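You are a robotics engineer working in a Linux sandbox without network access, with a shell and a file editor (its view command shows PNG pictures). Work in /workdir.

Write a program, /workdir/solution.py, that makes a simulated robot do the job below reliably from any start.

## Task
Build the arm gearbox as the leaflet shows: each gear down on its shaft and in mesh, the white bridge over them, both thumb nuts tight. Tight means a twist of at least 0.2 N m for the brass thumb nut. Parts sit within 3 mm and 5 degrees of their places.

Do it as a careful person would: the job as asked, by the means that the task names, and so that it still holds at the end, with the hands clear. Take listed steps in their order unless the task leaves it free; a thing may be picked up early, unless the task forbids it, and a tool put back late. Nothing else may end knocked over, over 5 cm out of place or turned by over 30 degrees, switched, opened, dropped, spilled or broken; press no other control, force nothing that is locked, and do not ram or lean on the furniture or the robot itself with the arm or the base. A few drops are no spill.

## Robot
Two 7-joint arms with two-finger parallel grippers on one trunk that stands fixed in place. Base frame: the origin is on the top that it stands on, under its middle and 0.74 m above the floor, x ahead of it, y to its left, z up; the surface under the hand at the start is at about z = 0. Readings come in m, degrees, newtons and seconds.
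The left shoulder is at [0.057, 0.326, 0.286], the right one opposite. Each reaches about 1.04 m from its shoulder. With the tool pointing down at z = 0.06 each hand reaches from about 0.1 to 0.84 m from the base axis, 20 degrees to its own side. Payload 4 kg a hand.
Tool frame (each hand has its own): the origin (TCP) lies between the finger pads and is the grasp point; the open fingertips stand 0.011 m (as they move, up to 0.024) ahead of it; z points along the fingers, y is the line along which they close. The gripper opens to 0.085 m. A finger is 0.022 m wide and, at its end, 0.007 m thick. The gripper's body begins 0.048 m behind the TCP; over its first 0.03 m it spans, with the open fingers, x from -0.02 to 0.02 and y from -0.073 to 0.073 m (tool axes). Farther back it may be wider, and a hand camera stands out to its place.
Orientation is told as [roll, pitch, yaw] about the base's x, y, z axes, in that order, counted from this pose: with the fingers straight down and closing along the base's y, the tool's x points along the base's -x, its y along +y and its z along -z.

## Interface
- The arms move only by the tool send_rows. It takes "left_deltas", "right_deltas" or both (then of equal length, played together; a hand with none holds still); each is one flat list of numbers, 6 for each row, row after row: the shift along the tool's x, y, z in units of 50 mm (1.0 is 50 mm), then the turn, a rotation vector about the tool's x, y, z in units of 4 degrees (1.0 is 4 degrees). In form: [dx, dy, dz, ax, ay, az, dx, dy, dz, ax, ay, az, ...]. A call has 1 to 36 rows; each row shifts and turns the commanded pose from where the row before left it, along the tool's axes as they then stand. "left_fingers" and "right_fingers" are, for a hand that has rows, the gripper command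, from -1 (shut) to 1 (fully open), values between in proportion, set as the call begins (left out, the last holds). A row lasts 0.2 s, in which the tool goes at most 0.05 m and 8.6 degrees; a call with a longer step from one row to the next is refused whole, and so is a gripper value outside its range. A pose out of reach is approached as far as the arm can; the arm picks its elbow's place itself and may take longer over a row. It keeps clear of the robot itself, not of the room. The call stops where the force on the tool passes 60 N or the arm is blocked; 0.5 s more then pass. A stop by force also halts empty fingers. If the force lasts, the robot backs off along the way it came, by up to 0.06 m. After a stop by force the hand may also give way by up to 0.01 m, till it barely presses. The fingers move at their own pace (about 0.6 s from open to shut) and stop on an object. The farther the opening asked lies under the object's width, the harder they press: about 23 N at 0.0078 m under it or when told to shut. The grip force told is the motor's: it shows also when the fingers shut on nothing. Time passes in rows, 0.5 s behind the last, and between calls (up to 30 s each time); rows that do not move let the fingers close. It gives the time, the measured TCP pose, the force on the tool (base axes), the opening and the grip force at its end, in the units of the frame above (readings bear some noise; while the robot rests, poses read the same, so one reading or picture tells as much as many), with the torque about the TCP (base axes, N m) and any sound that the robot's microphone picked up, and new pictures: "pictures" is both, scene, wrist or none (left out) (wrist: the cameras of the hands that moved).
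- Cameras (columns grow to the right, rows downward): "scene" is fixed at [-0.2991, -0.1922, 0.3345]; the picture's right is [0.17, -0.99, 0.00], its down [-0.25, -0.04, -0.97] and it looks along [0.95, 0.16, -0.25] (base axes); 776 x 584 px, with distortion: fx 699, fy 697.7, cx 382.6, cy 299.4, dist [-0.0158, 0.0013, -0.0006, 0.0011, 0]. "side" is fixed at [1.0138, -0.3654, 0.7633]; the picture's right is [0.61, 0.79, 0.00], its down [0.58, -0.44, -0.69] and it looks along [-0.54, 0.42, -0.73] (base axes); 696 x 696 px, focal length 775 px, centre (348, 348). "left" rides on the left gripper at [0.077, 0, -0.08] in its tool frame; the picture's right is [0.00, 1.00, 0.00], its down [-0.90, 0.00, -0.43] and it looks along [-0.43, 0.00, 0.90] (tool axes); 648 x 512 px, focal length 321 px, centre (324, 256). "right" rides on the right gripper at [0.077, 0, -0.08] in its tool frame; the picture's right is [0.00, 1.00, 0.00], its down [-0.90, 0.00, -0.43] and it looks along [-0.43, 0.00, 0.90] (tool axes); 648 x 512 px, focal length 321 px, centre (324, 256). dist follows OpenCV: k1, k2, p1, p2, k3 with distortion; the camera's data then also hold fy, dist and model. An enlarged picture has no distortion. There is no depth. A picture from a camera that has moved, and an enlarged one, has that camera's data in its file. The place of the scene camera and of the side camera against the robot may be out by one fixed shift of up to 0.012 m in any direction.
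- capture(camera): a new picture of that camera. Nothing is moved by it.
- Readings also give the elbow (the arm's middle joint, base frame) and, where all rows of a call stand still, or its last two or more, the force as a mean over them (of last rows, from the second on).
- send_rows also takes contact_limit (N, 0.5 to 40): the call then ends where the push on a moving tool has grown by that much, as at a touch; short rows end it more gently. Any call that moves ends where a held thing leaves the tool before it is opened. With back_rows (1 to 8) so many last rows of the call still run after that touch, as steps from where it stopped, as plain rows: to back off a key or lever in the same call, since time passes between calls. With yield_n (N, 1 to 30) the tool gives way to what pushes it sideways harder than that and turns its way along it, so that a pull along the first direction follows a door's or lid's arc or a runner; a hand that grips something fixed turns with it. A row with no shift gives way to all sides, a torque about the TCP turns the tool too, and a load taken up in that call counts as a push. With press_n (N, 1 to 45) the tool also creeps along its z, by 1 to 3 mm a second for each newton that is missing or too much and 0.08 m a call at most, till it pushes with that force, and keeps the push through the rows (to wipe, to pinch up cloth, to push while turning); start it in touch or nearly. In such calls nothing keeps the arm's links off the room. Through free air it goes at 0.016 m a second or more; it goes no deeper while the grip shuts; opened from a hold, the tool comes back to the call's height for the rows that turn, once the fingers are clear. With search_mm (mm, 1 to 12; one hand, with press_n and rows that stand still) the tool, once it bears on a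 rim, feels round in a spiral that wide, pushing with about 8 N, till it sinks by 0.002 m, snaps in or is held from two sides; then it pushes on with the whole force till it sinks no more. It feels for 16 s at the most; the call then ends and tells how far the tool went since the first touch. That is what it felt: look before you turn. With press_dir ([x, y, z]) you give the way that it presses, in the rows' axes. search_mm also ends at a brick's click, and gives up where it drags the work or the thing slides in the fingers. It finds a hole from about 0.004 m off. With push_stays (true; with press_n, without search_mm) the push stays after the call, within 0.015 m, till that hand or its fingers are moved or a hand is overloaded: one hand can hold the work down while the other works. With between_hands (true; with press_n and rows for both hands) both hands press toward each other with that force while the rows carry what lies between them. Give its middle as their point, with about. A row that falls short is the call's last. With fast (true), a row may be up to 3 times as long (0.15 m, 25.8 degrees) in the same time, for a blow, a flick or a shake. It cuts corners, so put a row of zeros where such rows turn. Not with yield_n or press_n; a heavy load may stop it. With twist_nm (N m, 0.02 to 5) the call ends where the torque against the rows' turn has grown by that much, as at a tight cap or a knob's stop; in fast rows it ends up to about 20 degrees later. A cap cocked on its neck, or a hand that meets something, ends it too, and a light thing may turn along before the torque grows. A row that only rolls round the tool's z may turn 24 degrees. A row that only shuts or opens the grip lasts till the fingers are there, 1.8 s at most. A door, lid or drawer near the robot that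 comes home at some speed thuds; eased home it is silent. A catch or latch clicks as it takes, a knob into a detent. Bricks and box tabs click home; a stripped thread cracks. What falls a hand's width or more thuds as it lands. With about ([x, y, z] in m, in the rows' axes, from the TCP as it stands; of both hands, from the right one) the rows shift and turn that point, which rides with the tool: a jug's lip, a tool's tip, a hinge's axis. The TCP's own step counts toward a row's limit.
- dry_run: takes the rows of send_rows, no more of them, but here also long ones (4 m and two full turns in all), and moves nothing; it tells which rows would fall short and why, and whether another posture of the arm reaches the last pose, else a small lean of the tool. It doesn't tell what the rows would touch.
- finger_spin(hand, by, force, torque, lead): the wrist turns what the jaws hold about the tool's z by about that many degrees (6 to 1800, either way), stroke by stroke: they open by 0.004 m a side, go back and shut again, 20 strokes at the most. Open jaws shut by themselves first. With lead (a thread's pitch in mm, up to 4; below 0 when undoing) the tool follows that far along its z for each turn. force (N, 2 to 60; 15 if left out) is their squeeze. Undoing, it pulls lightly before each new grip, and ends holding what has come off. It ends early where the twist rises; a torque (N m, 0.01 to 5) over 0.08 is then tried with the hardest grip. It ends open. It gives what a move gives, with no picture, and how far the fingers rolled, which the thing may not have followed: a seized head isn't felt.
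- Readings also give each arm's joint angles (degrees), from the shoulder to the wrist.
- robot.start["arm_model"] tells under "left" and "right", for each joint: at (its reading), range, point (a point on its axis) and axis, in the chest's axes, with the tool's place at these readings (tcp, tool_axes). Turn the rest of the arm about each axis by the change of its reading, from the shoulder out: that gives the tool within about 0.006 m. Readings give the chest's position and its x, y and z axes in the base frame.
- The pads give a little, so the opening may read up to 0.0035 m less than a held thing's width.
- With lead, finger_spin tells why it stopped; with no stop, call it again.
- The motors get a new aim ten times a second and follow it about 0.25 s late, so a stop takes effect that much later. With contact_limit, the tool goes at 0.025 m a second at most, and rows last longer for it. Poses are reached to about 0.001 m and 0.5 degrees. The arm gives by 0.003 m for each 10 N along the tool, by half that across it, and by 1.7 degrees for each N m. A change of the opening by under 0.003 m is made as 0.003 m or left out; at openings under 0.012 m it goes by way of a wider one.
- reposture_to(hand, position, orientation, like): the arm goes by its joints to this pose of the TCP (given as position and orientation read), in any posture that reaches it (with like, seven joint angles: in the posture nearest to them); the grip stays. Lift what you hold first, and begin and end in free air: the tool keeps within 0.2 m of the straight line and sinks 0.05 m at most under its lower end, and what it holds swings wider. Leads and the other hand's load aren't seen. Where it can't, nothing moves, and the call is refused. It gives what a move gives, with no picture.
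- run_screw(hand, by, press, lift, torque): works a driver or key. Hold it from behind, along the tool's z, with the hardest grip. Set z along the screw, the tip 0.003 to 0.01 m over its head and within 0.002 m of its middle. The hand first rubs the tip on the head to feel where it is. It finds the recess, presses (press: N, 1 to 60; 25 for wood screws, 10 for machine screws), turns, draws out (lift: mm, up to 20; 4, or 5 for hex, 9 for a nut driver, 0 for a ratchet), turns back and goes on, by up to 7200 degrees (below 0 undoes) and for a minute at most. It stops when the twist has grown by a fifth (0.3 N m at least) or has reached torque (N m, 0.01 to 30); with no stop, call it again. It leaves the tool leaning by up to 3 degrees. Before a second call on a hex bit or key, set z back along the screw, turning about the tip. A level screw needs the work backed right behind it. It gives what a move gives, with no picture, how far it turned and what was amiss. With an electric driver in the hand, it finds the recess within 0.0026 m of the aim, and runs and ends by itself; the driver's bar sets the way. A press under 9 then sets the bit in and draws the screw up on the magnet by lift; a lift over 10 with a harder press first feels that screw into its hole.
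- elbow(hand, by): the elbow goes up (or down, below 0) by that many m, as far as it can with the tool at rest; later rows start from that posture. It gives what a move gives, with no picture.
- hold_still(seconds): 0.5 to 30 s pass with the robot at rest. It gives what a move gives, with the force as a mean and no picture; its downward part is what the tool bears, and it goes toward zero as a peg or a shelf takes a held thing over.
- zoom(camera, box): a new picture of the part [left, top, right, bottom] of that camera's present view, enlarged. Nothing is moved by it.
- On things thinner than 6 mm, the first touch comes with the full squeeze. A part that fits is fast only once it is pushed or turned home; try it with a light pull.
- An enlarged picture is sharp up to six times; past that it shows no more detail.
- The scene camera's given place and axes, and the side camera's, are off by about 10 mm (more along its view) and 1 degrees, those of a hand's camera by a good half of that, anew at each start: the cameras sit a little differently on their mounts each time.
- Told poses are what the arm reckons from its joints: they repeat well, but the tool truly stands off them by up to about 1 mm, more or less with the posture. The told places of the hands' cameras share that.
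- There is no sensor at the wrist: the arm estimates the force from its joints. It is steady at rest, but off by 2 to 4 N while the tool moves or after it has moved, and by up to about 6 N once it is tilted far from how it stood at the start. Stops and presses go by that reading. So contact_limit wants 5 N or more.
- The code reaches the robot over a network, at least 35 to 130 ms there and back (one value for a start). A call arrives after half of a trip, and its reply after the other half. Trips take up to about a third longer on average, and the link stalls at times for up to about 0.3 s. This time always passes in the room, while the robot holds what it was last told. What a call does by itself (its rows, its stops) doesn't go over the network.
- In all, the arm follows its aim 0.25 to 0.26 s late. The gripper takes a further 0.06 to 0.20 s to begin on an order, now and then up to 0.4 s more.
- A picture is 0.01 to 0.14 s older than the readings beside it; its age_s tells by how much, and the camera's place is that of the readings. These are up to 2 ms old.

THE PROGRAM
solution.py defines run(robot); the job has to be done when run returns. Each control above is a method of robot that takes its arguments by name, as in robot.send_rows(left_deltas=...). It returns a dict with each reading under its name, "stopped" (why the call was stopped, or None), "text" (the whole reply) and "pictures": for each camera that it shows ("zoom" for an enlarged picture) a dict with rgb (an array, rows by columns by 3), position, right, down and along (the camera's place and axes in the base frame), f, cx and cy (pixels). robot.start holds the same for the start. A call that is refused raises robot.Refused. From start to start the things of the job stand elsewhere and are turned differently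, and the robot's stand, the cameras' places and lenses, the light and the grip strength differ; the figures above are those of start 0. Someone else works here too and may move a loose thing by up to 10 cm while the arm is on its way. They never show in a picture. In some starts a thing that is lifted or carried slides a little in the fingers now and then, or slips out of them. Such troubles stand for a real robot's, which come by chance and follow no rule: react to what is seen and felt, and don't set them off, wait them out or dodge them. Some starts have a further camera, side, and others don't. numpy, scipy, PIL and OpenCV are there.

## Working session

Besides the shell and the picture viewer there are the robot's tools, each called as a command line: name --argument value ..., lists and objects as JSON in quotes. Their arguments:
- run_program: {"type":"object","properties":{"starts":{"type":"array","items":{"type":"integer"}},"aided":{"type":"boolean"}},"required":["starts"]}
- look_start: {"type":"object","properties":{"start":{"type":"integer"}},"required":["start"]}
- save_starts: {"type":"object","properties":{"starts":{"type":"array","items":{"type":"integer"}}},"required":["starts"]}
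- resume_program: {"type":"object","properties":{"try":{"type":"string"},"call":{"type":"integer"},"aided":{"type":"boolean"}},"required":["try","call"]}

Start 0 reads:
clock: 0.0
left_position: [0.6347, 0.3352, 0.2447]
left_orientation: [0.0, -28.7, -0.1]
left_force: [0.0, 0.0, 0.0]
left_wrist_torque: [0.0, 0.0, 0.0]
left_finger_gap: 0.0853
left_grip_force: 0.0
left_joint angles: [-142.5, -34.4, -115.6, 97.6, -55.1, 47.5, -132.9]
left_elbow: [0.2431, 0.171, 0.6302]
right_position: [0.3623, -0.1002, 0.3751]
right_orientation: [0.0, 0.0, 0.0]
right_force: [0.0, 0.0, 0.0]
right_wrist_torque: [0.0, 0.0, 0.0]
right_finger_gap: 0.0853
right_grip_force: 0.1
right_joint angles: [21.3, 10.0, -19.4, 83.5, 3.3, 87.0, 139.5]
right_elbow: [0.128, -0.3101, 0.7011]
chest position: [-0.0, 0.0002, 0.2858]
chest axes: [[1.0, 0.0, 0.0], [0.0, 1.0, 0.0], [0.0, 0.0, 1.0]]
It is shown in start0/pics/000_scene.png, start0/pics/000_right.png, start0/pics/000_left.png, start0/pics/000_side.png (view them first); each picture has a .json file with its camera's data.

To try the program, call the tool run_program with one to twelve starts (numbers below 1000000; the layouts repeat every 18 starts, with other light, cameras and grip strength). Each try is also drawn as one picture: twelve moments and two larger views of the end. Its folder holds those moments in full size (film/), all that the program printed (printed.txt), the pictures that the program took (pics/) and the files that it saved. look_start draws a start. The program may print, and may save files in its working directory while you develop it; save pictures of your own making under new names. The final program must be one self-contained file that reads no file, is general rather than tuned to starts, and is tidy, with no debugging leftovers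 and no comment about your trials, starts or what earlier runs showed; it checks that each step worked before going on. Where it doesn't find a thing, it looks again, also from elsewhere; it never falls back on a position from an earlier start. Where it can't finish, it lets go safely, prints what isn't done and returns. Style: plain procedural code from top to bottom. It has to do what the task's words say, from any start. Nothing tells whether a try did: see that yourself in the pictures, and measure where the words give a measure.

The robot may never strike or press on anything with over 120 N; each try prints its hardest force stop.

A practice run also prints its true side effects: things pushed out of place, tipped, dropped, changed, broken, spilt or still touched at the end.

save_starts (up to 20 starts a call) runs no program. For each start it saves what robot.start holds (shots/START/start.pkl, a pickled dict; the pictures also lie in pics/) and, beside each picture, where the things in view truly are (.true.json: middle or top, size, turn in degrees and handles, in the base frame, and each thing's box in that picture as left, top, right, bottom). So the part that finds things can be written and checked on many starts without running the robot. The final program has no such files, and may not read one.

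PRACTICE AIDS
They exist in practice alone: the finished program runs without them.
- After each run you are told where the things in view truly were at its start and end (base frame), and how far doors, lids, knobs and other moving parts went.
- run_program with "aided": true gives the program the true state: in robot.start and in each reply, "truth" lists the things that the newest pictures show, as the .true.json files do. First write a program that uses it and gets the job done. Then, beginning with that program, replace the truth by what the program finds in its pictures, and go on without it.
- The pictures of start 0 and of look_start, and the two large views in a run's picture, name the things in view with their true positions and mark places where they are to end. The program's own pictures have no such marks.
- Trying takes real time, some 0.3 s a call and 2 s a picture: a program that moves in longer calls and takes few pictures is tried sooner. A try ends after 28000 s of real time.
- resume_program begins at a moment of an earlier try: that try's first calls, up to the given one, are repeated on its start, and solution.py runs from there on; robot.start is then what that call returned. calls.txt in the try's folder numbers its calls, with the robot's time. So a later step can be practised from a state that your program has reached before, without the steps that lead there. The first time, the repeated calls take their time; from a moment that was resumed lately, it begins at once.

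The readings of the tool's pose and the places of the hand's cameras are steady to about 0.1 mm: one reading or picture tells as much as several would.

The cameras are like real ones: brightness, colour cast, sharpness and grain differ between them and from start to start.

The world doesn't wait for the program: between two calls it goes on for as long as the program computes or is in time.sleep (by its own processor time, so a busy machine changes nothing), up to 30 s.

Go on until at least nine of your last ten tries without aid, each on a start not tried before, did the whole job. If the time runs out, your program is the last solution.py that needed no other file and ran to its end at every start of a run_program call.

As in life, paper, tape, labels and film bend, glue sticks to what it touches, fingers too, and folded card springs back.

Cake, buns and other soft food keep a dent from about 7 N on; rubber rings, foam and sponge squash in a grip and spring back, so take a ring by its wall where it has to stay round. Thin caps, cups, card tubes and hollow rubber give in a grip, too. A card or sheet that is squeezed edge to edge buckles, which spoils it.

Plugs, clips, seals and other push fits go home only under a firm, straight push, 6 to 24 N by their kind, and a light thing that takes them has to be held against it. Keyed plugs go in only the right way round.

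```bash
cd /workdir && ls -laR . | head -50 && cat start0/pics/*.json && nproc && free -g
```

```text
.:
total 16
drwxr-xr-x  4 agent agent 4096 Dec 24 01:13 .
drwxr-xr-x 22 root  root  4096 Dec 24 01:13 ..
drwxr-xr-x  2 agent agent 4096 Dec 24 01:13 pics
drwxr-xr-x  3 agent agent 4096 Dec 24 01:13 start0

./pics:
total 8
drwxr-xr-x 2 agent agent 4096 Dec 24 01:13 .
drwxr-xr-x 4 agent agent 4096 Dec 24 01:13 ..

./start0:
total 12
drwxr-xr-x 3 agent agent 4096 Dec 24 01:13 .
drwxr-xr-x 4 agent agent 4096 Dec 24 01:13 ..
drwxr-xr-x 2 agent agent 4096 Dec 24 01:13 pics

./start0/pics:
total 2088
drwxr-xr-x 2 agent agent   4096 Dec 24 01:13 .
drwxr-xr-x 3 agent agent   4096 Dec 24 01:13 ..
-rw-r--r-- 1 agent agent    197 Jan  1  1970 000_left.json
-rw-r--r-- 1 agent agent 424510 Jan  1  1970 000_left.png
-rw-r--r-- 1 agent agent    196 Jan  1  1970 000_right.json
-rw-r--r-- 1 agent agent 427140 Jan  1  1970 000_right.png
-rw-r--r-- 1 agent agent    279 Jan  1  1970 000_scene.json
-rw-r--r-- 1 agent agent 607997 Jan  1  1970 000_scene.png
-rw-r--r-- 1 agent agent    197 Jan  1  1970 000_side.json
-rw-r--r-- 1 agent agent 643457 Jan  1  1970 000_side.png
{"position": [0.5292, 0.3357, 0.2783], "right": [0.0015, 1.0, -0.0004], "down": [0.5856, -0.0005, 0.8107], "along": [0.8107, -0.0014, -0.5856], "f": 321.2, "cx": 324.0, "cy": 256.0, "age_s": 0.038}{"position": [0.2838, -0.1013, 0.4544], "right": [-0.0001, 1.0, -0.0007], "down": [0.903, 0.0004, 0.4296], "along": [0.4296, -0.0007, -0.903], "f": 321.2, "cx": 324.0, "cy": 256.0, "age_s": 0.054}{"position": [-0.2991, -0.1922, 0.3345], "right": [0.1694, -0.9855, 0.0], "down": [-0.2497, -0.0429, -0.9674], "along": [0.9534, 0.1639, -0.2534], "f": 699.0, "cx": 382.6, "cy": 299.4, "fy": 697.7, "dist": [-0.0158, 0.0013, -0.0006, 0.0011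, 0], "model": "radial", "age_s": 0.048}{"position": [1.0138, -0.3654, 0.7633], "right": [0.6105, 0.792, 0.0], "down": [0.5761, -0.4442, -0.6861], "along": [-0.5434, 0.4189, -0.7275], "f": 774.7, "cx": 348.0, "cy": 348.0, "age_s": 0.028}2
               total        used        free      shared  buff/cache   available
Mem:               3           0           3           0           0           3
Swap:              0           0           0
```

View /workdir/start0/pics/000_scene.png

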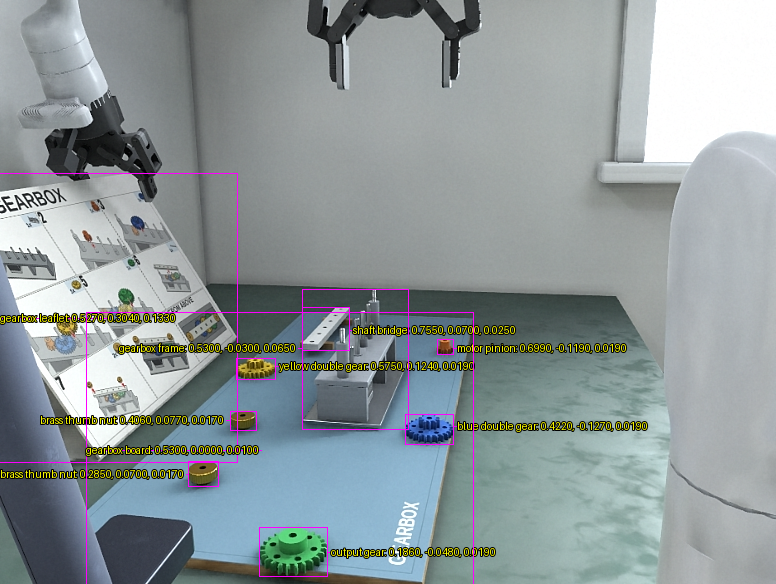

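View /workdir/start0/pics/000_right.png

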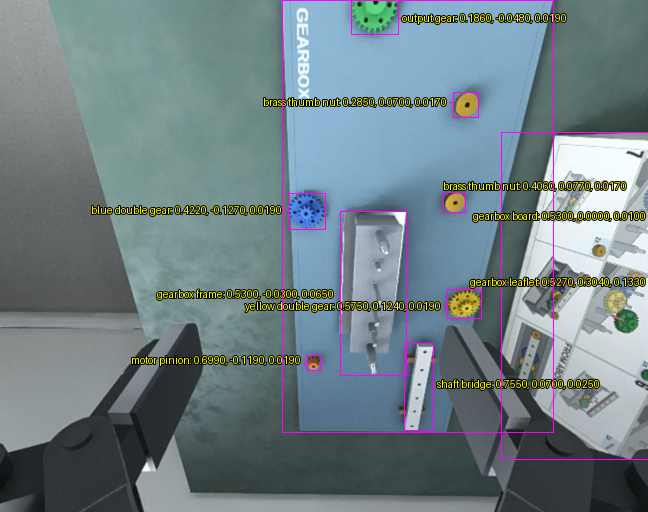

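View /workdir/start0/pics/000_left.png

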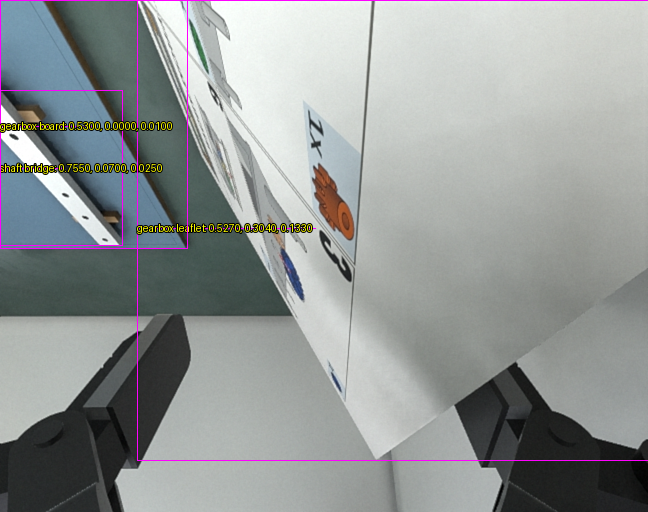

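View /workdir/start0/pics/000_side.png

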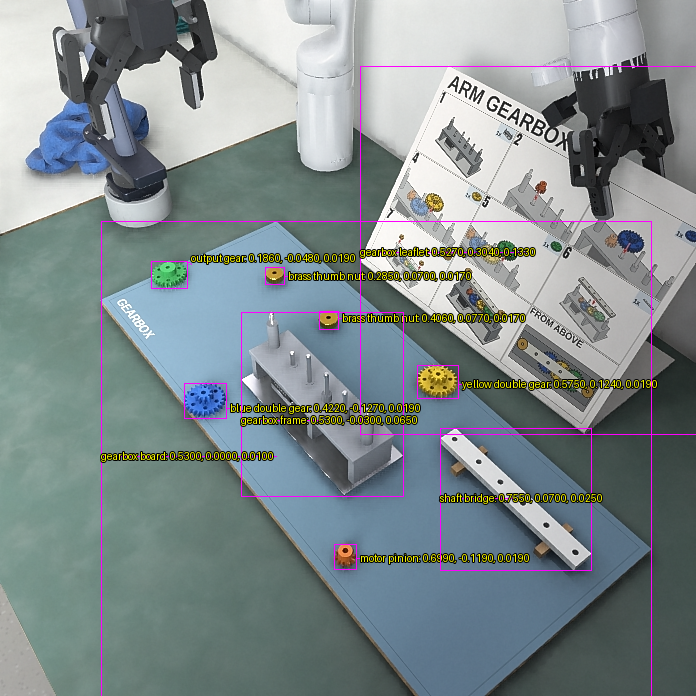

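save_starts --starts '[0,1,2,3,4,5,6,7,8,9,10,11,12,13,14,15,16,17]'

```text
shots/0: start.pkl, pics/000_scene.true.json, pics/000_right.true.json, pics/000_left.true.json, pics/000_side.true.json
shots/1: start.pkl, pics/000_scene.true.json, pics/000_right.true.json, pics/000_left.true.json, pics/000_side.true.json
shots/2: start.pkl, pics/000_scene.true.json, pics/000_right.true.json, pics/000_left.true.json, pics/000_side.true.json
shots/3: start.pkl, pics/000_scene.true.json, pics/000_right.true.json, pics/000_left.true.json, pics/000_side.true.json
shots/4: start.pkl, pics/000_scene.true.json, pics/000_right.true.json, pics/000_left.true.json, pics/000_side.true.json
shots/5: start.pkl, pics/000_scene.true.json, pics/000_right.true.json, pics/000_left.true.json, pics/000_side.true.json
shots/6: start.pkl, pics/000_scene.true.json, pics/000_right.true.json, pics/000_left.true.json, pics/000_side.true.json
shots/7: start.pkl, pics/000_scene.true.json, pics/000_right.true.json, pics/000_left.true.json, pics/000_side.true.json
shots/8: start.pkl, pics/000_scene.true.json, pics/000_right.true.json, pics/000_left.true.json, pics/000_side.true.json
shots/9: start.pkl, pics/000_scene.true.json, pics/000_right.true.json, pics/000_left.true.json, pics/000_side.true.json
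shots/10: start.pkl, pics/000_scene.true.json, pics/000_right.true.json, pics/000_left.true.json, pics/000_side.true.json
shots/11: start.pkl, pics/000_scene.true.json, pics/000_right.true.json, pics/000_left.true.json, pics/000_side.true.json
shots/12: start.pkl, pics/000_scene.true.json, pics/000_right.true.json, pics/000_left.true.json, pics/000_side.true.json
shots/13: start.pkl, pics/000_scene.true.json, pics/000_right.true.json, pics/000_left.true.json, pics/000_side.true.json
shots/14: start.pkl, pics/000_scene.true.json, pics/000_right.true.json, pics/000_left.true.json, pics/000_side.true.json
shots/15: start.pkl, pics/000_scene.true.json, pics/000_right.true.json, pics/000_left.true.json, pics/000_side.true.json
shots/16: start.pkl, pics/000_scene.true.json, pics/000_right.true.json, pics/000_left.true.json, pics/000_side.true.json
shots/17: start.pkl, pics/000_scene.true.json, pics/000_right.true.json, pics/000_left.true.json, pics/000_side.true.json
```

```bash
cd /workdir && ls -R shots/0 && cat shots/0/pics/000_side.true.json && echo && python3 -c "
import pickle
d=pickle.load(open('shots/0/start.pkl','rb'))
for k,v in d.items():
    if k!='pictures': print(k, v)
print({k:{kk:(vv if kk!='rgb' else vv.shape) for kk,vv in v.items()} for k,v in d['pictures'].items()})
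"; python3 -c "import cv2,scipy,numpy,sys;print(cv2.__version__,scipy.__version__,numpy.__version__,sys.version)"; pip list 2>/dev/null
```

```text
shots/0:
pics
start.pkl

shots/0/pics:
000_left.json
000_left.png
000_left.true.json
000_right.json
000_right.png
000_right.true.json
000_scene.json
000_scene.png
000_scene.true.json
000_side.json
000_side.png
000_side.true.json
{"time_s": 0.0, "things": [{"name": "motor pinion", "centre": [0.699, -0.119, 0.019], "size": [0.023, 0.023, 0.018], "yaw": 94.0, "tilt": 0, "foot_top_z": [0.01, 0.028], "box": [334, 544, 356, 569]}, {"name": "blue double gear", "centre": [0.422, -0.127, 0.019], "size": [0.051, 0.051, 0.018], "yaw": -27.0, "tilt": 0, "foot_top_z": [0.01, 0.028], "box": [184, 383, 226, 418]}, {"name": "yellow double gear", "centre": [0.575, 0.124, 0.019], "size": [0.051, 0.051, 0.018], "yaw": -127.0, "tilt": 0, "foot_top_z": [0.01, 0.028], "box": [417, 365, 458, 398]}, {"name": "output gear", "centre": [0.186, -0.048, 0.019], "size": [0.051, 0.051, 0.018], "yaw": -31.0, "tilt": 0, "foot_top_z": [0.01, 0.028], "box": [151, 261, 187, 288]}, {"name": "shaft bridge", "centre": [0.755, 0.07, 0.025], "size": [0.206, 0.024, 0.009], "yaw": 0.0, "tilt": 0, "foot_top_z": [0.02, 0.029], "box": [440, 428, 591, 570]}, {"name": "brass thumb nut", "centre": [0.406, 0.077, 0.017], "size": [0.027, 0.027, 0.014], "yaw": -105.0, "tilt": 0, "foot_top_z": [0.01, 0.024], "box": [319, 311, 338, 329]}, {"name": "brass thumb nut", "centre": [0.285, 0.07, 0.017], "size": [0.027, 0.027, 0.014], "yaw": 0.0, "tilt": 0, "foot_top_z": [0.01, 0.024], "box": [265, 267, 284, 284]}, {"name": "gearbox leaflet", "centre": [0.527, 0.304, 0.133], "size": [0.42, 0.193, 0.265], "yaw": 2.0, "tilt": 0, "foot_top_z": [0.0, 0.265], "box": [360, 66, 696, 434]}, {"name":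 "gearbox frame", "centre": [0.53, -0.03, 0.065], "size": [0.216, 0.088, 0.11], "yaw": 0.0, "tilt": 0, "foot_top_z": [0.01, 0.12], "box": [241, 312, 403, 496]}, {"name": "gearbox board", "centre": [0.53, 0.0, 0.01], "size": [0.72, 0.3, 0.02], "yaw": 0.0, "tilt": 0, "foot_top_z": [0.0, 0.02], "box": [101, 221, 651, 696]}]}
stopped None
text clock: 0.0
left_position: [0.6347, 0.3352, 0.2447]
left_orientation: [0.0, -28.7, -0.1]
left_force: [0.0, 0.0, 0.0]
left_wrist_torque: [0.0, 0.0, 0.0]
left_finger_gap: 0.0853
left_grip_force: 0.0
left_joint angles: [-142.5, -34.4, -115.6, 97.6, -55.1, 47.5, -132.9]
left_elbow: [0.2431, 0.171, 0.6302]
right_position: [0.3623, -0.1002, 0.3751]
right_orientation: [0.0, 0.0, 0.0]
right_force: [0.0, 0.0, 0.0]
right_wrist_torque: [0.0, 0.0, 0.0]
right_finger_gap: 0.0853
right_grip_force: 0.1
right_joint angles: [21.3, 10.0, -19.4, 83.5, 3.3, 87.0, 139.5]
right_elbow: [0.128, -0.3101, 0.7011]
chest position: [-0.0, 0.0002, 0.2858]
chest axes: [[1.0, 0.0, 0.0], [0.0, 1.0, 0.0], [0.0, 0.0, 1.0]]
clock 0.0
left_position [0.6347, 0.3352, 0.2447]
left_orientation [0.0, -28.7, -0.1]
left_force [0.0, 0.0, 0.0]
left_wrist_torque [0.0, 0.0, 0.0]
left_finger_gap 0.0853
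left_grip_force 0.0
left_joint angles [-142.5, -34.4, -115.6, 97.6, -55.1, 47.5, -132.9]
left_elbow [0.2431, 0.171, 0.6302]
right_position [0.3623, -0.1002, 0.3751]
right_orientation [0.0, 0.0, 0.0]
right_force [0.0, 0.0, 0.0]
right_wrist_torque [0.0, 0.0, 0.0]
right_finger_gap 0.0853
right_grip_force 0.1
right_joint angles [21.3, 10.0, -19.4, 83.5, 3.3, 87.0, 139.5]
right_elbow [0.128, -0.3101, 0.7011]
chest position [-0.0, 0.0002, 0.2858]
chest axes [[1.0, 0.0, 0.0], [0.0, 1.0, 0.0], [0.0, 0.0, 1.0]]
arm_model {'left': {'at': [-142.48, -34.4, -115.58, 97.65, -55.06, 47.49, -132.87], 'range': [[-175.0, 175.0], [-126.0, 126.0], [-175.0, 175.0], [2.0, 145.0], [-175.0, 175.0], [-117.0, 117.0], [-175.0, 175.0]], 'point': [[0.06, 0.33, -0.1283], [0.0567, 0.3257, 0.0], [0.1471, 0.2483, 0.1736], [0.2435, 0.1708, 0.344], [0.405, 0.2782, 0.2674], [0.4861, 0.3353, 0.2302], [0.5667, 0.3351, 0.0834]], 'axis': [[0.0, 0.0, -1.0], [-0.6091, -0.7931, 0.0], [0.4481, -0.3441, 0.8251], [-0.3272, 0.7958, 0.5096], [0.765, 0.5397, -0.3516], [-0.6422, 0.681, -0.3519], [0.4804, -0.0001, -0.877]], 'slides': [False, False, False, False, False, False, False], 'tcp': [0.6349, 0.3351, -0.0411], 'tool_axes': [[-0.877, 0.0009, -0.4804], [0.0008, 1.0, 0.0003], [0.4804, -0.0001, -0.877]]}, 'right': {'at': [21.31, 10.01, -19.38, 83.51, 3.32, 87.04, 139.46], 'range': [[-175.0, 175.0], [-126.0, 126.0], [-175.0, 175.0], [2.0, 145.0], [-175.0, 175.0], [-117.0, 117.0], [-175.0, 175.0]], 'point': [[0.06, -0.33, -0.1283], [0.062, -0.335, 0.0], [0.0984, -0.3277, 0.2072], [0.1283, -0.3095, 0.4148], [0.2823, -0.1692, 0.4043], [0.3625, -0.1003, 0.3989], [0.3624, -0.1002, 0.2314]], 'axis': [[0.0, 0.0, 1.0], [-0.3634, 0.9316, 0.0], [-0.162, -0.0632, -0.9848], [-0.6472, 0.7601, 0.0577], [-0.7584, -0.6497, 0.0518], [-0.6506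, 0.7594, -0.0001], [0.0001, 0.0002, 1.0]], 'slides': [False, False, False, False, False, False, False], 'tcp': [0.3624, -0.1002, 0.0894], 'tool_axes': [[-1.0, -0.0007, 0.0001], [-0.0007, 1.0, -0.0002], [-0.0001, -0.0002, -1.0]]}}
{'scene': {'position': array([-0.2991, -0.1922,  0.3345]), 'right': array([ 0.1694, -0.9855,  0.    ]), 'down': array([-0.2497, -0.0429, -0.9674]), 'along': array([ 0.9534,  0.1639, -0.2534]), 'f': 699.0, 'cx': 382.6, 'cy': 299.4, 'fy': 697.7, 'dist': array([-0.0158,  0.0013, -0.0006,  0.0011,  0.    ]), 'model': 'radial', 'age_s': 0.048, 'rgb': (584, 776, 3)}, 'right': {'position': array([ 0.2838, -0.1013,  0.4544]), 'right': array([-1.e-04,  1.e+00, -7.e-04]), 'down': array([9.030e-01, 4.000e-04, 4.296e-01]), 'along': array([ 4.296e-01, -7.000e-04, -9.030e-01]), 'f': 321.2, 'cx': 324.0, 'cy': 256.0, 'age_s': 0.054, 'rgb': (512, 648, 3)}, 'left': {'position': array([0.5292, 0.3357, 0.2783]), 'right': array([ 1.5e-03,  1.0e+00, -4.0e-04]), 'down': array([ 5.856e-01, -5.000e-04,  8.107e-01]), 'along': array([ 0.8107, -0.0014, -0.5856]), 'f': 321.2, 'cx': 324.0, 'cy': 256.0, 'age_s': 0.038, 'rgb': (512, 648, 3)}, 'side': {'position': array([ 1.0138, -0.3654,  0.7633]), 'right': array([0.6105, 0.792 , 0.    ]), 'down': array([ 0.5761, -0.4442, -0.6861]), 'along': array([-0.5434,  0.4189, -0.7275]), 'f': 774.7, 'cx': 348.0, 'cy': 348.0, 'age_s': 0.028, 'rgb': (696, 696, 3)}}
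4.12.0 1.16.1 2.3.5 3.13.15 (main, Aug  5 2026, 12:25:43) [GCC 15.3.0]
```

```bash
cd /workdir && python3 -c "
import pickle,json,glob
for s in range(18):
    d=pickle.load(open(f'shots/{s}/start.pkl','rb'))
    print('==',s,list(d['pictures']),d['left_position'],d['left_orientation'],d['right_position'],d['right_orientation'],d['chest position'],d['chest axes'][0], d['right_joint angles'])
    seen={}
    for f in glob.glob(f'shots/{s}/pics/*.true.json'):
        for t in json.load(open(f))['things']:
            seen[(t['name'],tuple(t['centre']))]=t
    for k,t in sorted(seen.items()):
        print('   ',{a:b for a,b in t.items() if a not in ('box','tilt')}.values())
"
python3 -c "
from PIL import Image
for cam in ['right','side','scene','left']:
  for part in range(2):
    ims=[Image.open(f'/workdir/shots/{s}/pics/000_{cam}.png') for s in range(part*9,part*9+9)]
    w,h=ims[0].size
    M=Image.new('RGB',(w*3,h*3))
    for i,im in enumerate(ims): M.paste(im,((i%3)*w,(i//3)*h))
    M.save(f'/workdir/pics/m_{cam}{part}.png')
"
```

```text
== 0 ['scene', 'right', 'left', 'side'] [0.6347, 0.3352, 0.2447] [0.0, -28.7, -0.1] [0.3623, -0.1002, 0.3751] [0.0, 0.0, 0.0] [-0.0, 0.0002, 0.2858] [1.0, 0.0, 0.0] [21.3, 10.0, -19.4, 83.5, 3.3, 87.0, 139.5]
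    dict_values(['blue double gear', [0.422, -0.127, 0.019], [0.051, 0.051, 0.018], -27.0, [0.01, 0.028]])
    dict_values(['brass thumb nut', [0.285, 0.07, 0.017], [0.027, 0.027, 0.014], 0.0, [0.01, 0.024]])
    dict_values(['brass thumb nut', [0.406, 0.077, 0.017], [0.027, 0.027, 0.014], -105.0, [0.01, 0.024]])
    dict_values(['gearbox board', [0.53, 0.0, 0.01], [0.72, 0.3, 0.02], 0.0, [0.0, 0.02]])
    dict_values(['gearbox frame', [0.53, -0.03, 0.065], [0.216, 0.088, 0.11], 0.0, [0.01, 0.12]])
    dict_values(['gearbox leaflet', [0.527, 0.304, 0.133], [0.42, 0.193, 0.265], 2.0, [0.0, 0.265]])
    dict_values(['motor pinion', [0.699, -0.119, 0.019], [0.023, 0.023, 0.018], 94.0, [0.01, 0.028]])
    dict_values(['output gear', [0.186, -0.048, 0.019], [0.051, 0.051, 0.018], -31.0, [0.01, 0.028]])
    dict_values(['shaft bridge', [0.755, 0.07, 0.025], [0.206, 0.024, 0.009], 0.0, [0.02, 0.029]])
    dict_values(['yellow double gear', [0.575, 0.124, 0.019], [0.051, 0.051, 0.018], -127.0, [0.01, 0.028]])
== 1 ['scene', 'right', 'left', 'side'] [0.4273, 0.1693, 0.3408] [0.1, 0.0, -0.3] [0.4061, -0.2157, 0.3781] [0.0, -0.1, 0.1] [-0.0001, -0.0001, 0.2857] [1.0, 0.0004, 0.0] [-35.6, 19.4, -74.9, 84.6, 18.7, 90.1, 141.7]
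    dict_values(['blue double gear', [0.232, 0.415, 0.019], [0.051, 0.051, 0.018], 30.0, [0.01, 0.028]])
    dict_values(['brass thumb nut', [0.422, 0.085, 0.017], [0.027, 0.027, 0.014], -142.0, [0.01, 0.024]])
    dict_values(['brass thumb nut', [0.457, 0.337, 0.012], [0.027, 0.027, 0.014], -58.0, [-0.007, 0.032]])
    dict_values(['gearbox board', [0.3, 0.07, 0.01], [0.72, 0.3, 0.02], -90.0, [0.0, 0.02]])
    dict_values(['gearbox frame', [0.27, 0.07, 0.065], [0.216, 0.088, 0.11], -90.0, [0.01, 0.12]])
    dict_values(['gearbox leaflet', [0.606, 0.057, 0.133], [0.42, 0.193, 0.265], -90.0, [0.0, 0.265]])
    dict_values(['motor pinion', [0.231, -0.25, 0.019], [0.023, 0.023, 0.018], 15.0, [0.01, 0.028]])
    dict_values(['output gear', [0.344, 0.402, 0.019], [0.051, 0.051, 0.018], 41.0, [0.01, 0.028]])
    dict_values(['shaft bridge', [0.37, -0.155, 0.025], [0.206, 0.024, 0.009], -90.0, [0.02, 0.029]])
    dict_values(['yellow double gear', [0.299, -0.086, 0.019], [0.051, 0.051, 0.018], -84.0, [0.01, 0.028]])
== 2 ['scene', 'right', 'left', 'side'] [0.4528, 0.0784, 0.349] [0.0, 0.0, 0.0] [0.4218, -0.343, 0.3267] [0.0, -0.1, 0.1] [-0.0001, 0.0001, 0.2859] [1.0, 0.0004, 0.0] [118.0, -39.9, 76.5, 96.4, 38.7, 93.5, 137.5]
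    dict_values(['blue double gear', [0.259, 0.215, 0.019], [0.051, 0.051, 0.018], 85.0, [0.01, 0.028]])
    dict_values(['brass thumb nut', [0.472, -0.015, 0.017], [0.027, 0.027, 0.014], -179.0, [0.01, 0.024]])
    dict_values(['brass thumb nut', [0.478, 0.167, 0.017], [0.027, 0.027, 0.014], -92.0, [0.01, 0.024]])
    dict_values(['gearbox board', [0.35, -0.08, 0.01], [0.72, 0.3, 0.02], -90.0, [0.0, 0.02]])
    dict_values(['gearbox frame', [0.32, -0.08, 0.065], [0.216, 0.088, 0.11], -90.0, [0.01, 0.12]])
    dict_values(['gearbox leaflet', [0.65, -0.068, 0.133], [0.42, 0.193, 0.265], -92.0, [0.0, 0.265]])
    dict_values(['motor pinion', [0.269, -0.257, 0.019], [0.023, 0.023, 0.018], 124.0, [0.01, 0.028]])
    dict_values(['output gear', [0.385, 0.239, 0.019], [0.051, 0.051, 0.018], 135.0, [0.01, 0.028]])
    dict_values(['shaft bridge', [0.42, -0.305, 0.025], [0.206, 0.024, 0.009], -90.0, [0.02, 0.029]])
    dict_values(['yellow double gear', [0.415, -0.048, 0.019], [0.051, 0.051, 0.018], -178.0, [0.01, 0.028]])
== 3 ['scene', 'right', 'left', 'side'] [0.4455, 0.3106, 0.3722] [0.1, 0.0, 0.0] [0.374, -0.0371, 0.2914] [0.0, 0.0, 0.0] [0.0002, -0.0001, 0.2857] [1.0, 0.0004, 0.0] [37.9, 17.8, -6.7, 88.1, 2.1, 74.2, 135.1]
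    dict_values(['blue double gear', [0.139, 0.034, 0.016], [0.051, 0.051, 0.018], -25.0, [-0.003, 0.034]])
    dict_values(['brass thumb nut', [0.381, 0.329, 0.017], [0.027, 0.027, 0.014], 78.0, [0.01, 0.024]])
    dict_values(['brass thumb nut', [0.448, 0.107, 0.017], [0.027, 0.027, 0.014], -61.0, [0.01, 0.024]])
    dict_values(['gearbox board', [0.3, 0.07, 0.01], [0.72, 0.3, 0.02], -90.0, [0.0, 0.02]])
    dict_values(['gearbox frame', [0.27, 0.07, 0.065], [0.216, 0.088, 0.11], -90.0, [0.01, 0.12]])
    dict_values(['gearbox leaflet', [0.6, 0.032, 0.133], [0.42, 0.193, 0.265], -88.0, [0.0, 0.265]])
    dict_values(['motor pinion', [0.136, 0.122, 0.009], [0.023, 0.023, 0.018], -127.0, [0.0, 0.018]])
    dict_values(['output gear', [0.275, 0.404, 0.019], [0.051, 0.051, 0.018], -84.0, [0.01, 0.028]])
    dict_values(['shaft bridge', [0.37, -0.155, 0.025], [0.206, 0.024, 0.009], -90.0, [0.02, 0.029]])
    dict_values(['yellow double gear', [0.446, 0.028, 0.019], [0.051, 0.051, 0.018], -10.0, [0.01, 0.028]])
== 4 ['scene', 'right', 'left', 'side'] [0.1686, 0.3285, 0.2439] [0.0, 2.3, 180.0] [0.4381, -0.1403, 0.3351] [0.0, 0.1, -0.1] [-0.0001, -0.0001, 0.2858] [1.0, -0.0004, 0.0] [-1.8, 20.0, -40.8, 82.0, 13.0, 82.9, 141.1]
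    dict_values(['blue double gear', [0.558, -0.127, 0.019], [0.051, 0.051, 0.018], -147.0, [0.01, 0.028]])
    dict_values(['brass thumb nut', [0.298, 0.141, 0.017], [0.027, 0.027, 0.014], 11.0, [0.01, 0.024]])
    dict_values(['brass thumb nut', [0.532, 0.077, 0.017], [0.027, 0.027, 0.014], -167.0, [0.01, 0.024]])
    dict_values(['gearbox board', [0.53, 0.0, 0.01], [0.72, 0.3, 0.02], 0.0, [0.0, 0.02]])
    dict_values(['gearbox frame', [0.53, -0.03, 0.065], [0.216, 0.088, 0.11], 0.0, [0.01, 0.12]])
    dict_values(['gearbox leaflet', [0.513, 0.301, 0.133], [0.42, 0.193, 0.265], 3.0, [0.0, 0.265]])
    dict_values(['motor pinion', [0.66, -0.171, 0.009], [0.023, 0.023, 0.018], -74.0, [0.0, 0.018]])
    dict_values(['output gear', [0.188, 0.068, 0.019], [0.051, 0.051, 0.018], 160.0, [0.01, 0.028]])
    dict_values(['shaft bridge', [0.755, 0.07, 0.025], [0.206, 0.024, 0.009], 0.0, [0.02, 0.029]])
    dict_values(['yellow double gear', [0.595, 0.064, 0.019], [0.051, 0.051, 0.018], 105.0, [0.01, 0.028]])
== 5 ['scene', 'right', 'left', 'side'] [0.4088, 0.2115, 0.3599] [0.1, -0.1, -0.1] [0.3551, -0.1243, 0.3769] [0.0, 0.0, -0.1] [-0.0, -0.0001, 0.2857] [1.0, -0.0004, 0.0] [12.0, 7.7, -26.5, 86.2, 3.4, 86.9, 141.5]
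    dict_values(['blue double gear', [0.389, -0.145, 0.019], [0.051, 0.051, 0.018], 147.0, [0.01, 0.028]])
    dict_values(['brass thumb nut', [0.269, 0.141, 0.017], [0.027, 0.027, 0.014], 79.0, [0.01, 0.024]])
    dict_values(['brass thumb nut', [0.518, 0.047, 0.017], [0.027, 0.027, 0.014], 91.0, [0.01, 0.024]])
    dict_values(['gearbox board', [0.53, 0.0, 0.01], [0.72, 0.3, 0.02], 0.0, [0.0, 0.02]])
    dict_values(['gearbox frame', [0.53, -0.03, 0.065], [0.216, 0.088, 0.11], 0.0, [0.01, 0.12]])
    dict_values(['gearbox leaflet', [0.531, 0.305, 0.133], [0.42, 0.193, 0.265], -3.0, [0.0, 0.265]])
    dict_values(['motor pinion', [0.692, -0.167, 0.009], [0.023, 0.023, 0.018], 80.0, [0.0, 0.018]])
    dict_values(['output gear', [0.203, 0.083, 0.019], [0.051, 0.051, 0.018], 97.0, [0.01, 0.028]])
    dict_values(['shaft bridge', [0.755, 0.07, 0.025], [0.206, 0.024, 0.009], 0.0, [0.02, 0.029]])
    dict_values(['yellow double gear', [0.685, 0.017, 0.019], [0.051, 0.051, 0.018], 98.0, [0.01, 0.028]])
== 6 ['scene', 'right', 'left', 'side'] [0.54, 0.0627, 0.3069] [0.0, 0.0, 0.0] [0.3903, -0.2431, 0.3782] [0.1, -0.1, 0.0] [0.0, -0.0001, 0.2859] [1.0, 0.0, 0.0] [125.3, -25.6, 80.3, 91.2, 25.3, 93.0, 135.5]
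    dict_values(['blue double gear', [0.157, 0.164, 0.019], [0.051, 0.051, 0.018], 69.0, [0.01, 0.028]])
    dict_values(['brass thumb nut', [0.344, -0.165, 0.017], [0.027, 0.027, 0.014], 3.0, [0.01, 0.024]])
    dict_values(['brass thumb nut', [0.46, 0.167, 0.01], [0.027, 0.027, 0.014], -48.0, [-0.005, 0.024]])
    dict_values(['gearbox board', [0.3, -0.08, 0.01], [0.72, 0.3, 0.02], -90.0, [0.0, 0.02]])
    dict_values(['gearbox frame', [0.27, -0.08, 0.065], [0.216, 0.088, 0.11], -90.0, [0.01, 0.12]])
    dict_values(['gearbox leaflet', [0.606, -0.021, 0.133], [0.42, 0.193, 0.265], -88.0, [0.0, 0.265]])
    dict_values(['motor pinion', [0.138, -0.069, 0.014], [0.023, 0.023, 0.018], -14.0, [-0.002, 0.03]])
    dict_values(['output gear', [0.351, 0.262, 0.019], [0.051, 0.051, 0.018], 92.0, [0.01, 0.028]])
    dict_values(['shaft bridge', [0.37, -0.305, 0.025], [0.206, 0.024, 0.009], -90.0, [0.02, 0.029]])
    dict_values(['yellow double gear', [0.4, -0.075, 0.019], [0.051, 0.051, 0.018], -32.0, [0.01, 0.028]])
== 7 ['scene', 'right', 'left', 'side'] [0.4598, 0.0042, 0.3812] [0.0, 0.0, 0.1] [0.4558, -0.431, 0.3609] [0.0, 0.0, 0.0] [-0.0001, -0.0001, 0.2858] [1.0, 0.0004, 0.0] [29.7, 18.8, 63.0, 83.1, -16.7, 88.2, -147.5]
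    dict_values(['blue double gear', [0.185, 0.107, 0.015], [0.051, 0.051, 0.018], -129.0, [-0.003, 0.033]])
    dict_values(['brass thumb nut', [0.435, 0.03, 0.017], [0.027, 0.027, 0.014], 177.0, [0.01, 0.024]])
    dict_values(['brass thumb nut', [0.49, 0.227, 0.017], [0.027, 0.027, 0.014], 167.0, [0.01, 0.024]])
    dict_values(['gearbox board', [0.35, -0.03, 0.01], [0.72, 0.3, 0.02], -90.0, [0.0, 0.02]])
    dict_values(['gearbox frame', [0.32, -0.03, 0.065], [0.216, 0.088, 0.11], -90.0, [0.01, 0.12]])
    dict_values(['gearbox leaflet', [0.661, 0.07, 0.133], [0.42, 0.193, 0.265], -91.0, [0.0, 0.265]])
    dict_values(['motor pinion', [0.275, -0.328, 0.019], [0.023, 0.023, 0.018], -80.0, [0.01, 0.028]])
    dict_values(['output gear', [0.291, 0.298, 0.019], [0.051, 0.051, 0.018], 160.0, [0.01, 0.028]])
    dict_values(['shaft bridge', [0.42, -0.255, 0.025], [0.206, 0.024, 0.009], -90.0, [0.02, 0.029]])
    dict_values(['yellow double gear', [0.33, -0.22, 0.019], [0.051, 0.051, 0.018], -90.0, [0.01, 0.028]])
== 8 ['scene', 'right', 'left', 'side'] [0.3646, 0.0911, 0.3329] [0.0, 0.1, 0.0] [0.4142, -0.1999, 0.3462] [0.0, -0.1, 0.0] [-0.0002, 0.0001, 0.2857] [1.0, 0.0, 0.0] [-26.4, 18.0, -62.8, 87.9, 16.1, 83.8, 143.1]
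    dict_values(['blue double gear', [0.178, -0.055, 0.014], [0.051, 0.051, 0.018], -176.0, [0.0, 0.029]])
    dict_values(['brass thumb nut', [0.435, -0.011, 0.017], [0.027, 0.027, 0.014], 164.0, [0.01, 0.024]])
    dict_values(['brass thumb nut', [0.456, 0.273, 0.017], [0.027, 0.027, 0.014], -105.0, [0.01, 0.024]])
    dict_values(['gearbox board', [0.35, 0.02, 0.01], [0.72, 0.3, 0.02], -90.0, [0.0, 0.02]])
    dict_values(['gearbox frame', [0.32, 0.02, 0.065], [0.216, 0.088, 0.11], -90.0, [0.01, 0.12]])
    dict_values(['gearbox leaflet', [0.658, -0.011, 0.133], [0.42, 0.193, 0.265], -87.0, [0.0, 0.265]])
    dict_values(['motor pinion', [0.265, -0.351, 0.013], [0.023, 0.023, 0.018], -146.0, [-0.003, 0.03]])
    dict_values(['output gear', [0.432, 0.35, 0.019], [0.051, 0.051, 0.018], 26.0, [0.01, 0.028]])
    dict_values(['shaft bridge', [0.42, -0.205, 0.025], [0.206, 0.024, 0.009], -90.0, [0.02, 0.029]])
    dict_values(['yellow double gear', [0.425, 0.137, 0.019], [0.051, 0.051, 0.018], 39.0, [0.01, 0.028]])
== 9 ['scene', 'right', 'left', 'side'] [0.3687, 0.0764, 0.3207] [0.0, -0.1, 0.0] [0.4762, -0.2617, 0.3154] [0.0, 0.0, 0.1] [0.0001, -0.0001, 0.2858] [1.0, 0.0004, 0.0] [-35.2, 33.5, -75.9, 84.8, 32.4, 86.6, 139.8]
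    dict_values(['blue double gear', [0.177, -0.088, 0.019], [0.051, 0.051, 0.018], -6.0, [0.01, 0.028]])
    dict_values(['brass thumb nut', [0.441, 0.218, 0.017], [0.027, 0.027, 0.014], -55.0, [0.01, 0.024]])
    dict_values(['brass thumb nut', [0.46, 0.05, 0.011], [0.027, 0.027, 0.014], 27.0, [-0.006, 0.027]])
    dict_values(['gearbox board', [0.3, -0.03, 0.01], [0.72, 0.3, 0.02], -90.0, [0.0, 0.02]])
    dict_values(['gearbox frame', [0.27, -0.03, 0.065], [0.216, 0.088, 0.11], -90.0, [0.01, 0.12]])
    dict_values(['gearbox leaflet', [0.605, 0.01, 0.133], [0.42, 0.193, 0.265], -87.0, [0.0, 0.265]])
    dict_values(['motor pinion', [0.197, -0.186, 0.019], [0.023, 0.023, 0.018], 68.0, [0.01, 0.028]])
    dict_values(['output gear', [0.244, 0.301, 0.019], [0.051, 0.051, 0.018], -9.0, [0.01, 0.028]])
    dict_values(['shaft bridge', [0.37, -0.255, 0.025], [0.206, 0.024, 0.009], -90.0, [0.02, 0.029]])
    dict_values(['yellow double gear', [0.378, -0.068, 0.019], [0.051, 0.051, 0.018], -166.0, [0.01, 0.028]])
== 10 ['scene', 'right', 'left', 'side'] [0.3738, 0.3351, 0.3161] [0.0, 0.0, 0.0] [0.4443, -0.1171, 0.3163] [-0.1, 0.0, 0.1] [-0.0001, 0.0001, 0.2859] [1.0, 0.0, 0.0] [3.6, 22.2, -37.6, 81.9, 13.6, 80.5, 138.7]
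    dict_values(['blue double gear', [0.402, -0.121, 0.019], [0.051, 0.051, 0.018], -99.0, [0.01, 0.028]])
    dict_values(['brass thumb nut', [0.285, 0.125, 0.017], [0.027, 0.027, 0.014], -163.0, [0.01, 0.024]])
    dict_values(['brass thumb nut', [0.543, 0.148, 0.017], [0.027, 0.027, 0.014], 167.0, [0.01, 0.024]])
    dict_values(['gearbox board', [0.53, 0.0, 0.01], [0.72, 0.3, 0.02], 0.0, [0.0, 0.02]])
    dict_values(['gearbox frame', [0.53, -0.03, 0.065], [0.216, 0.088, 0.11], 0.0, [0.01, 0.12]])
    dict_values(['gearbox leaflet', [0.55, 0.304, 0.133], [0.42, 0.193, 0.265], -4.0, [0.0, 0.265]])
    dict_values(['motor pinion', [0.683, -0.125, 0.019], [0.023, 0.023, 0.018], 1.0, [0.01, 0.028]])
    dict_values(['output gear', [0.269, 0.047, 0.019], [0.051, 0.051, 0.018], 167.0, [0.01, 0.028]])
    dict_values(['shaft bridge', [0.755, 0.07, 0.025], [0.206, 0.024, 0.009], 0.0, [0.02, 0.029]])
    dict_values(['yellow double gear', [0.634, 0.146, 0.019], [0.051, 0.051, 0.018], 22.0, [0.01, 0.028]])
== 11 ['scene', 'right', 'left', 'side'] [0.3329, 0.1757, 0.3038] [0.0, 0.0, 0.0] [0.432, -0.1568, 0.2804] [0.0, 0.0, 0.1] [0.0, -0.0, 0.2858] [1.0, 0.0, 0.0] [-6.9, 21.0, -44.1, 92.1, 15.1, 73.0, 140.3]
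    dict_values(['blue double gear', [0.389, -0.154, 0.018], [0.051, 0.051, 0.018], -151.0, [-0.004, 0.04]])
    dict_values(['brass thumb nut', [0.299, 0.102, 0.017], [0.027, 0.027, 0.014], 168.0, [0.01, 0.024]])
    dict_values(['brass thumb nut', [0.403, 0.13, 0.017], [0.027, 0.027, 0.014], -117.0, [0.01, 0.024]])
    dict_values(['gearbox board', [0.53, 0.0, 0.01], [0.72, 0.3, 0.02], 0.0, [0.0, 0.02]])
    dict_values(['gearbox frame', [0.53, -0.03, 0.065], [0.216, 0.088, 0.11], 0.0, [0.01, 0.12]])
    dict_values(['gearbox leaflet', [0.46, 0.303, 0.133], [0.42, 0.193, 0.265], -3.0, [0.0, 0.265]])
    dict_values(['motor pinion', [0.67, -0.13, 0.019], [0.023, 0.023, 0.018], 157.0, [0.01, 0.028]])
    dict_values(['output gear', [0.196, 0.044, 0.019], [0.051, 0.051, 0.018], -9.0, [0.01, 0.028]])
    dict_values(['shaft bridge', [0.755, 0.07, 0.025], [0.206, 0.024, 0.009], 0.0, [0.02, 0.029]])
    dict_values(['yellow double gear', [0.644, 0.133, 0.019], [0.051, 0.051, 0.018], 30.0, [0.01, 0.028]])
== 12 ['scene', 'right', 'left', 'side'] [0.4216, 0.1831, 0.3245] [0.0, 0.0, 0.0] [0.4242, -0.1781, 0.3755] [0.0, 0.0, 0.0] [0.0001, 0.0, 0.2857] [1.0, 0.0, 0.0] [-11.9, 16.1, -47.0, 80.3, 11.7, 88.6, 145.7]
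    dict_values(['blue double gear', [0.205, 0.056, 0.019], [0.051, 0.051, 0.018], -115.0, [0.01, 0.028]])
    dict_values(['brass thumb nut', [0.431, 0.12, 0.017], [0.027, 0.027, 0.014], 46.0, [0.01, 0.024]])
    dict_values(['brass thumb nut', [0.481, 0.274, 0.017], [0.027, 0.027, 0.014], 33.0, [0.01, 0.024]])
    dict_values(['gearbox board', [0.35, 0.02, 0.01], [0.72, 0.3, 0.02], -90.0, [0.0, 0.02]])
    dict_values(['gearbox frame', [0.32, 0.02, 0.065], [0.216, 0.088, 0.11], -90.0, [0.01, 0.12]])
    dict_values(['gearbox leaflet', [0.652, 0.069, 0.133], [0.42, 0.193, 0.265], -86.0, [0.0, 0.265]])
    dict_values(['motor pinion', [0.173, -0.133, 0.01], [0.023, 0.023, 0.018], -63.0, [-0.008, 0.028]])
    dict_values(['output gear', [0.34, 0.248, 0.019], [0.051, 0.051, 0.018], 139.0, [0.01, 0.028]])
    dict_values(['shaft bridge', [0.42, -0.205, 0.025], [0.206, 0.024, 0.009], -90.0, [0.02, 0.029]])
    dict_values(['yellow double gear', [0.438, 0.0, 0.019], [0.051, 0.051, 0.018], -4.0, [0.01, 0.028]])
== 13 ['scene', 'right', 'left', 'side'] [0.4327, 0.1549, 0.3158] [0.0, 0.0, 0.0] [0.3991, -0.2284, 0.3611] [0.1, -0.1, 0.0] [-0.0001, -0.0001, 0.2857] [1.0, 0.0004, 0.0] [-40.5, 18.3, -76.4, 89.1, 17.8, 86.5, 143.7]
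    dict_values(['blue double gear', [0.173, 0.136, 0.009], [0.051, 0.051, 0.018], -7.0, [0.0, 0.018]])
    dict_values(['brass thumb nut', [0.45, 0.105, 0.017], [0.027, 0.027, 0.014], 159.0, [0.01, 0.024]])
    dict_values(['brass thumb nut', [0.477, 0.214, 0.017], [0.027, 0.027, 0.014], 116.0, [0.01, 0.024]])
    dict_values(['gearbox board', [0.35, -0.03, 0.01], [0.72, 0.3, 0.02], -90.0, [0.0, 0.02]])
    dict_values(['gearbox frame', [0.32, -0.03, 0.065], [0.216, 0.088, 0.11], -90.0, [0.01, 0.12]])
    dict_values(['gearbox leaflet', [0.664, -0.009, 0.133], [0.42, 0.193, 0.265], -90.0, [0.0, 0.265]])
    dict_values(['motor pinion', [0.181, -0.053, 0.009], [0.023, 0.023, 0.018], 105.0, [0.0, 0.018]])
    dict_values(['output gear', [0.363, 0.31, 0.019], [0.051, 0.051, 0.018], -83.0, [0.01, 0.028]])
    dict_values(['shaft bridge', [0.42, -0.255, 0.025], [0.206, 0.024, 0.009], -90.0, [0.02, 0.029]])
    dict_values(['yellow double gear', [0.46, 0.041, 0.019], [0.051, 0.051, 0.018], -105.0, [0.01, 0.028]])
== 14 ['scene', 'right', 'left', 'side'] [0.3669, 0.0851, 0.3312] [-0.1, 0.0, 0.2] [0.5309, -0.3059, 0.2754] [0.1, -0.1, 0.0] [0.0001, -0.0001, 0.2856] [1.0, 0.0004, 0.0] [-34.0, 39.6, -69.0, 80.9, 36.7, 84.0, 146.1]
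    dict_values(['blue double gear', [0.218, 0.231, 0.019], [0.051, 0.051, 0.018], 10.0, [0.01, 0.028]])
    dict_values(['brass thumb nut', [0.42, 0.265, 0.017], [0.027, 0.027, 0.014], -90.0, [0.01, 0.024]])
    dict_values(['brass thumb nut', [0.428, 0.015, 0.017], [0.027, 0.027, 0.014], 149.0, [0.01, 0.024]])
    dict_values(['gearbox board', [0.35, 0.02, 0.01], [0.72, 0.3, 0.02], -90.0, [0.0, 0.02]])
    dict_values(['gearbox frame', [0.32, 0.02, 0.065], [0.216, 0.088, 0.11], -90.0, [0.01, 0.12]])
    dict_values(['gearbox leaflet', [0.665, 0.043, 0.133], [0.42, 0.193, 0.265], -89.0, [0.0, 0.265]])
    dict_values(['motor pinion', [0.202, -0.128, 0.019], [0.023, 0.023, 0.018], 89.0, [0.01, 0.028]])
    dict_values(['output gear', [0.513, 0.298, 0.016], [0.051, 0.051, 0.018], -4.0, [-0.001, 0.032]])
    dict_values(['shaft bridge', [0.42, -0.205, 0.025], [0.206, 0.024, 0.009], -90.0, [0.02, 0.029]])
    dict_values(['yellow double gear', [0.509, -0.164, 0.016], [0.051, 0.051, 0.018], -174.0, [-0.001, 0.034]])
== 15 ['scene', 'right', 'left', 'side'] [0.4532, 0.0807, 0.3413] [-0.1, -0.1, 0.1] [0.4497, -0.3048, 0.3024] [0.0, 0.0, 0.0] [0.0002, 0.0001, 0.2857] [1.0, 0.0004, 0.0] [-47.1, 37.9, -88.6, 92.1, 37.9, 87.4, 137.0]
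    dict_values(['blue double gear', [0.196, 0.1, 0.018], [0.051, 0.051, 0.018], -60.0, [-0.004, 0.04]])
    dict_values(['brass thumb nut', [0.398, 0.115, 0.017], [0.027, 0.027, 0.014], -48.0, [0.01, 0.024]])
    dict_values(['brass thumb nut', [0.496, 0.207, 0.017], [0.027, 0.027, 0.014], -159.0, [0.01, 0.024]])
    dict_values(['gearbox board', [0.35, -0.03, 0.01], [0.72, 0.3, 0.02], -90.0, [0.0, 0.02]])
    dict_values(['gearbox frame', [0.32, -0.03, 0.065], [0.216, 0.088, 0.11], -90.0, [0.01, 0.12]])
    dict_values(['gearbox leaflet', [0.662, -0.028, 0.133], [0.42, 0.193, 0.265], -90.0, [0.0, 0.265]])
    dict_values(['motor pinion', [0.224, -0.12, 0.019], [0.023, 0.023, 0.018], 118.0, [0.01, 0.028]])
    dict_values(['output gear', [0.319, 0.285, 0.019], [0.051, 0.051, 0.018], 35.0, [0.01, 0.028]])
    dict_values(['shaft bridge', [0.42, -0.255, 0.025], [0.206, 0.024, 0.009], -90.0, [0.02, 0.029]])
    dict_values(['yellow double gear', [0.472, -0.092, 0.019], [0.051, 0.051, 0.018], 80.0, [0.01, 0.028]])
== 16 ['scene', 'right', 'left', 'side'] [0.4369, 0.1429, 0.2842] [0.0, 0.0, 0.1] [0.4946, -0.2253, 0.3052] [0.0, -0.1, 0.0] [-0.0002, -0.0001, 0.2857] [1.0, 0.0004, 0.0] [-25.1, 33.1, -66.4, 81.7, 30.2, 84.5, 139.4]
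    dict_values(['blue double gear', [0.189, 0.207, 0.019], [0.051, 0.051, 0.018], 167.0, [0.01, 0.028]])
    dict_values(['brass thumb nut', [0.37, 0.215, 0.017], [0.027, 0.027, 0.014], -90.0, [0.01, 0.024]])
    dict_values(['brass thumb nut', [0.458, -0.004, 0.012], [0.027, 0.027, 0.014], 23.0, [-0.005, 0.029]])
    dict_values(['gearbox board', [0.3, -0.03, 0.01], [0.72, 0.3, 0.02], -90.0, [0.0, 0.02]])
    dict_values(['gearbox frame', [0.27, -0.03, 0.065], [0.216, 0.088, 0.11], -90.0, [0.01, 0.12]])
    dict_values(['gearbox leaflet', [0.603, -0.006, 0.133], [0.42, 0.193, 0.265], -91.0, [0.0, 0.265]])
    dict_values(['motor pinion', [0.154, -0.15, 0.019], [0.023, 0.023, 0.018], 173.0, [0.01, 0.028]])
    dict_values(['output gear', [0.323, 0.329, 0.019], [0.051, 0.051, 0.018], 67.0, [0.01, 0.028]])
    dict_values(['shaft bridge', [0.37, -0.255, 0.025], [0.206, 0.024, 0.009], -90.0, [0.02, 0.029]])
    dict_values(['yellow double gear', [0.373, 0.028, 0.019], [0.051, 0.051, 0.018], 130.0, [0.01, 0.028]])
== 17 ['scene', 'right', 'left', 'side'] [0.4471, 0.1107, 0.3168] [0.0, -0.2, -0.1] [0.4556, -0.2964, 0.3024] [0.0, 0.0, -0.1] [0.0001, -0.0001, 0.2857] [1.0, 0.0004, 0.0] [-44.9, 37.4, -86.6, 91.0, 37.4, 87.1, 136.9]
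    dict_values(['blue double gear', [0.184, -0.101, 0.015], [0.051, 0.051, 0.018], -73.0, [-0.002, 0.032]])
    dict_values(['brass thumb nut', [0.466, 0.219, 0.017], [0.027, 0.027, 0.014], 4.0, [0.01, 0.024]])
    dict_values(['brass thumb nut', [0.473, 0.048, 0.017], [0.027, 0.027, 0.014], -151.0, [0.01, 0.024]])
    dict_values(['gearbox board', [0.35, -0.03, 0.01], [0.72, 0.3, 0.02], -90.0, [0.0, 0.02]])
    dict_values(['gearbox frame', [0.32, -0.03, 0.065], [0.216, 0.088, 0.11], -90.0, [0.01, 0.12]])
    dict_values(['gearbox leaflet', [0.656, -0.067, 0.133], [0.42, 0.193, 0.265], -89.0, [0.0, 0.265]])
    dict_values(['motor pinion', [0.279, -0.222, 0.019], [0.023, 0.023, 0.018], 48.0, [0.01, 0.028]])
    dict_values(['output gear', [0.376, 0.212, 0.019], [0.051, 0.051, 0.018], 149.0, [0.01, 0.028]])
    dict_values(['shaft bridge', [0.42, -0.255, 0.025], [0.206, 0.024, 0.009], -90.0, [0.02, 0.029]])
    dict_values(['yellow double gear', [0.507, -0.078, 0.017], [0.051, 0.051, 0.018], -98.0, [-0.001, 0.035]])
```

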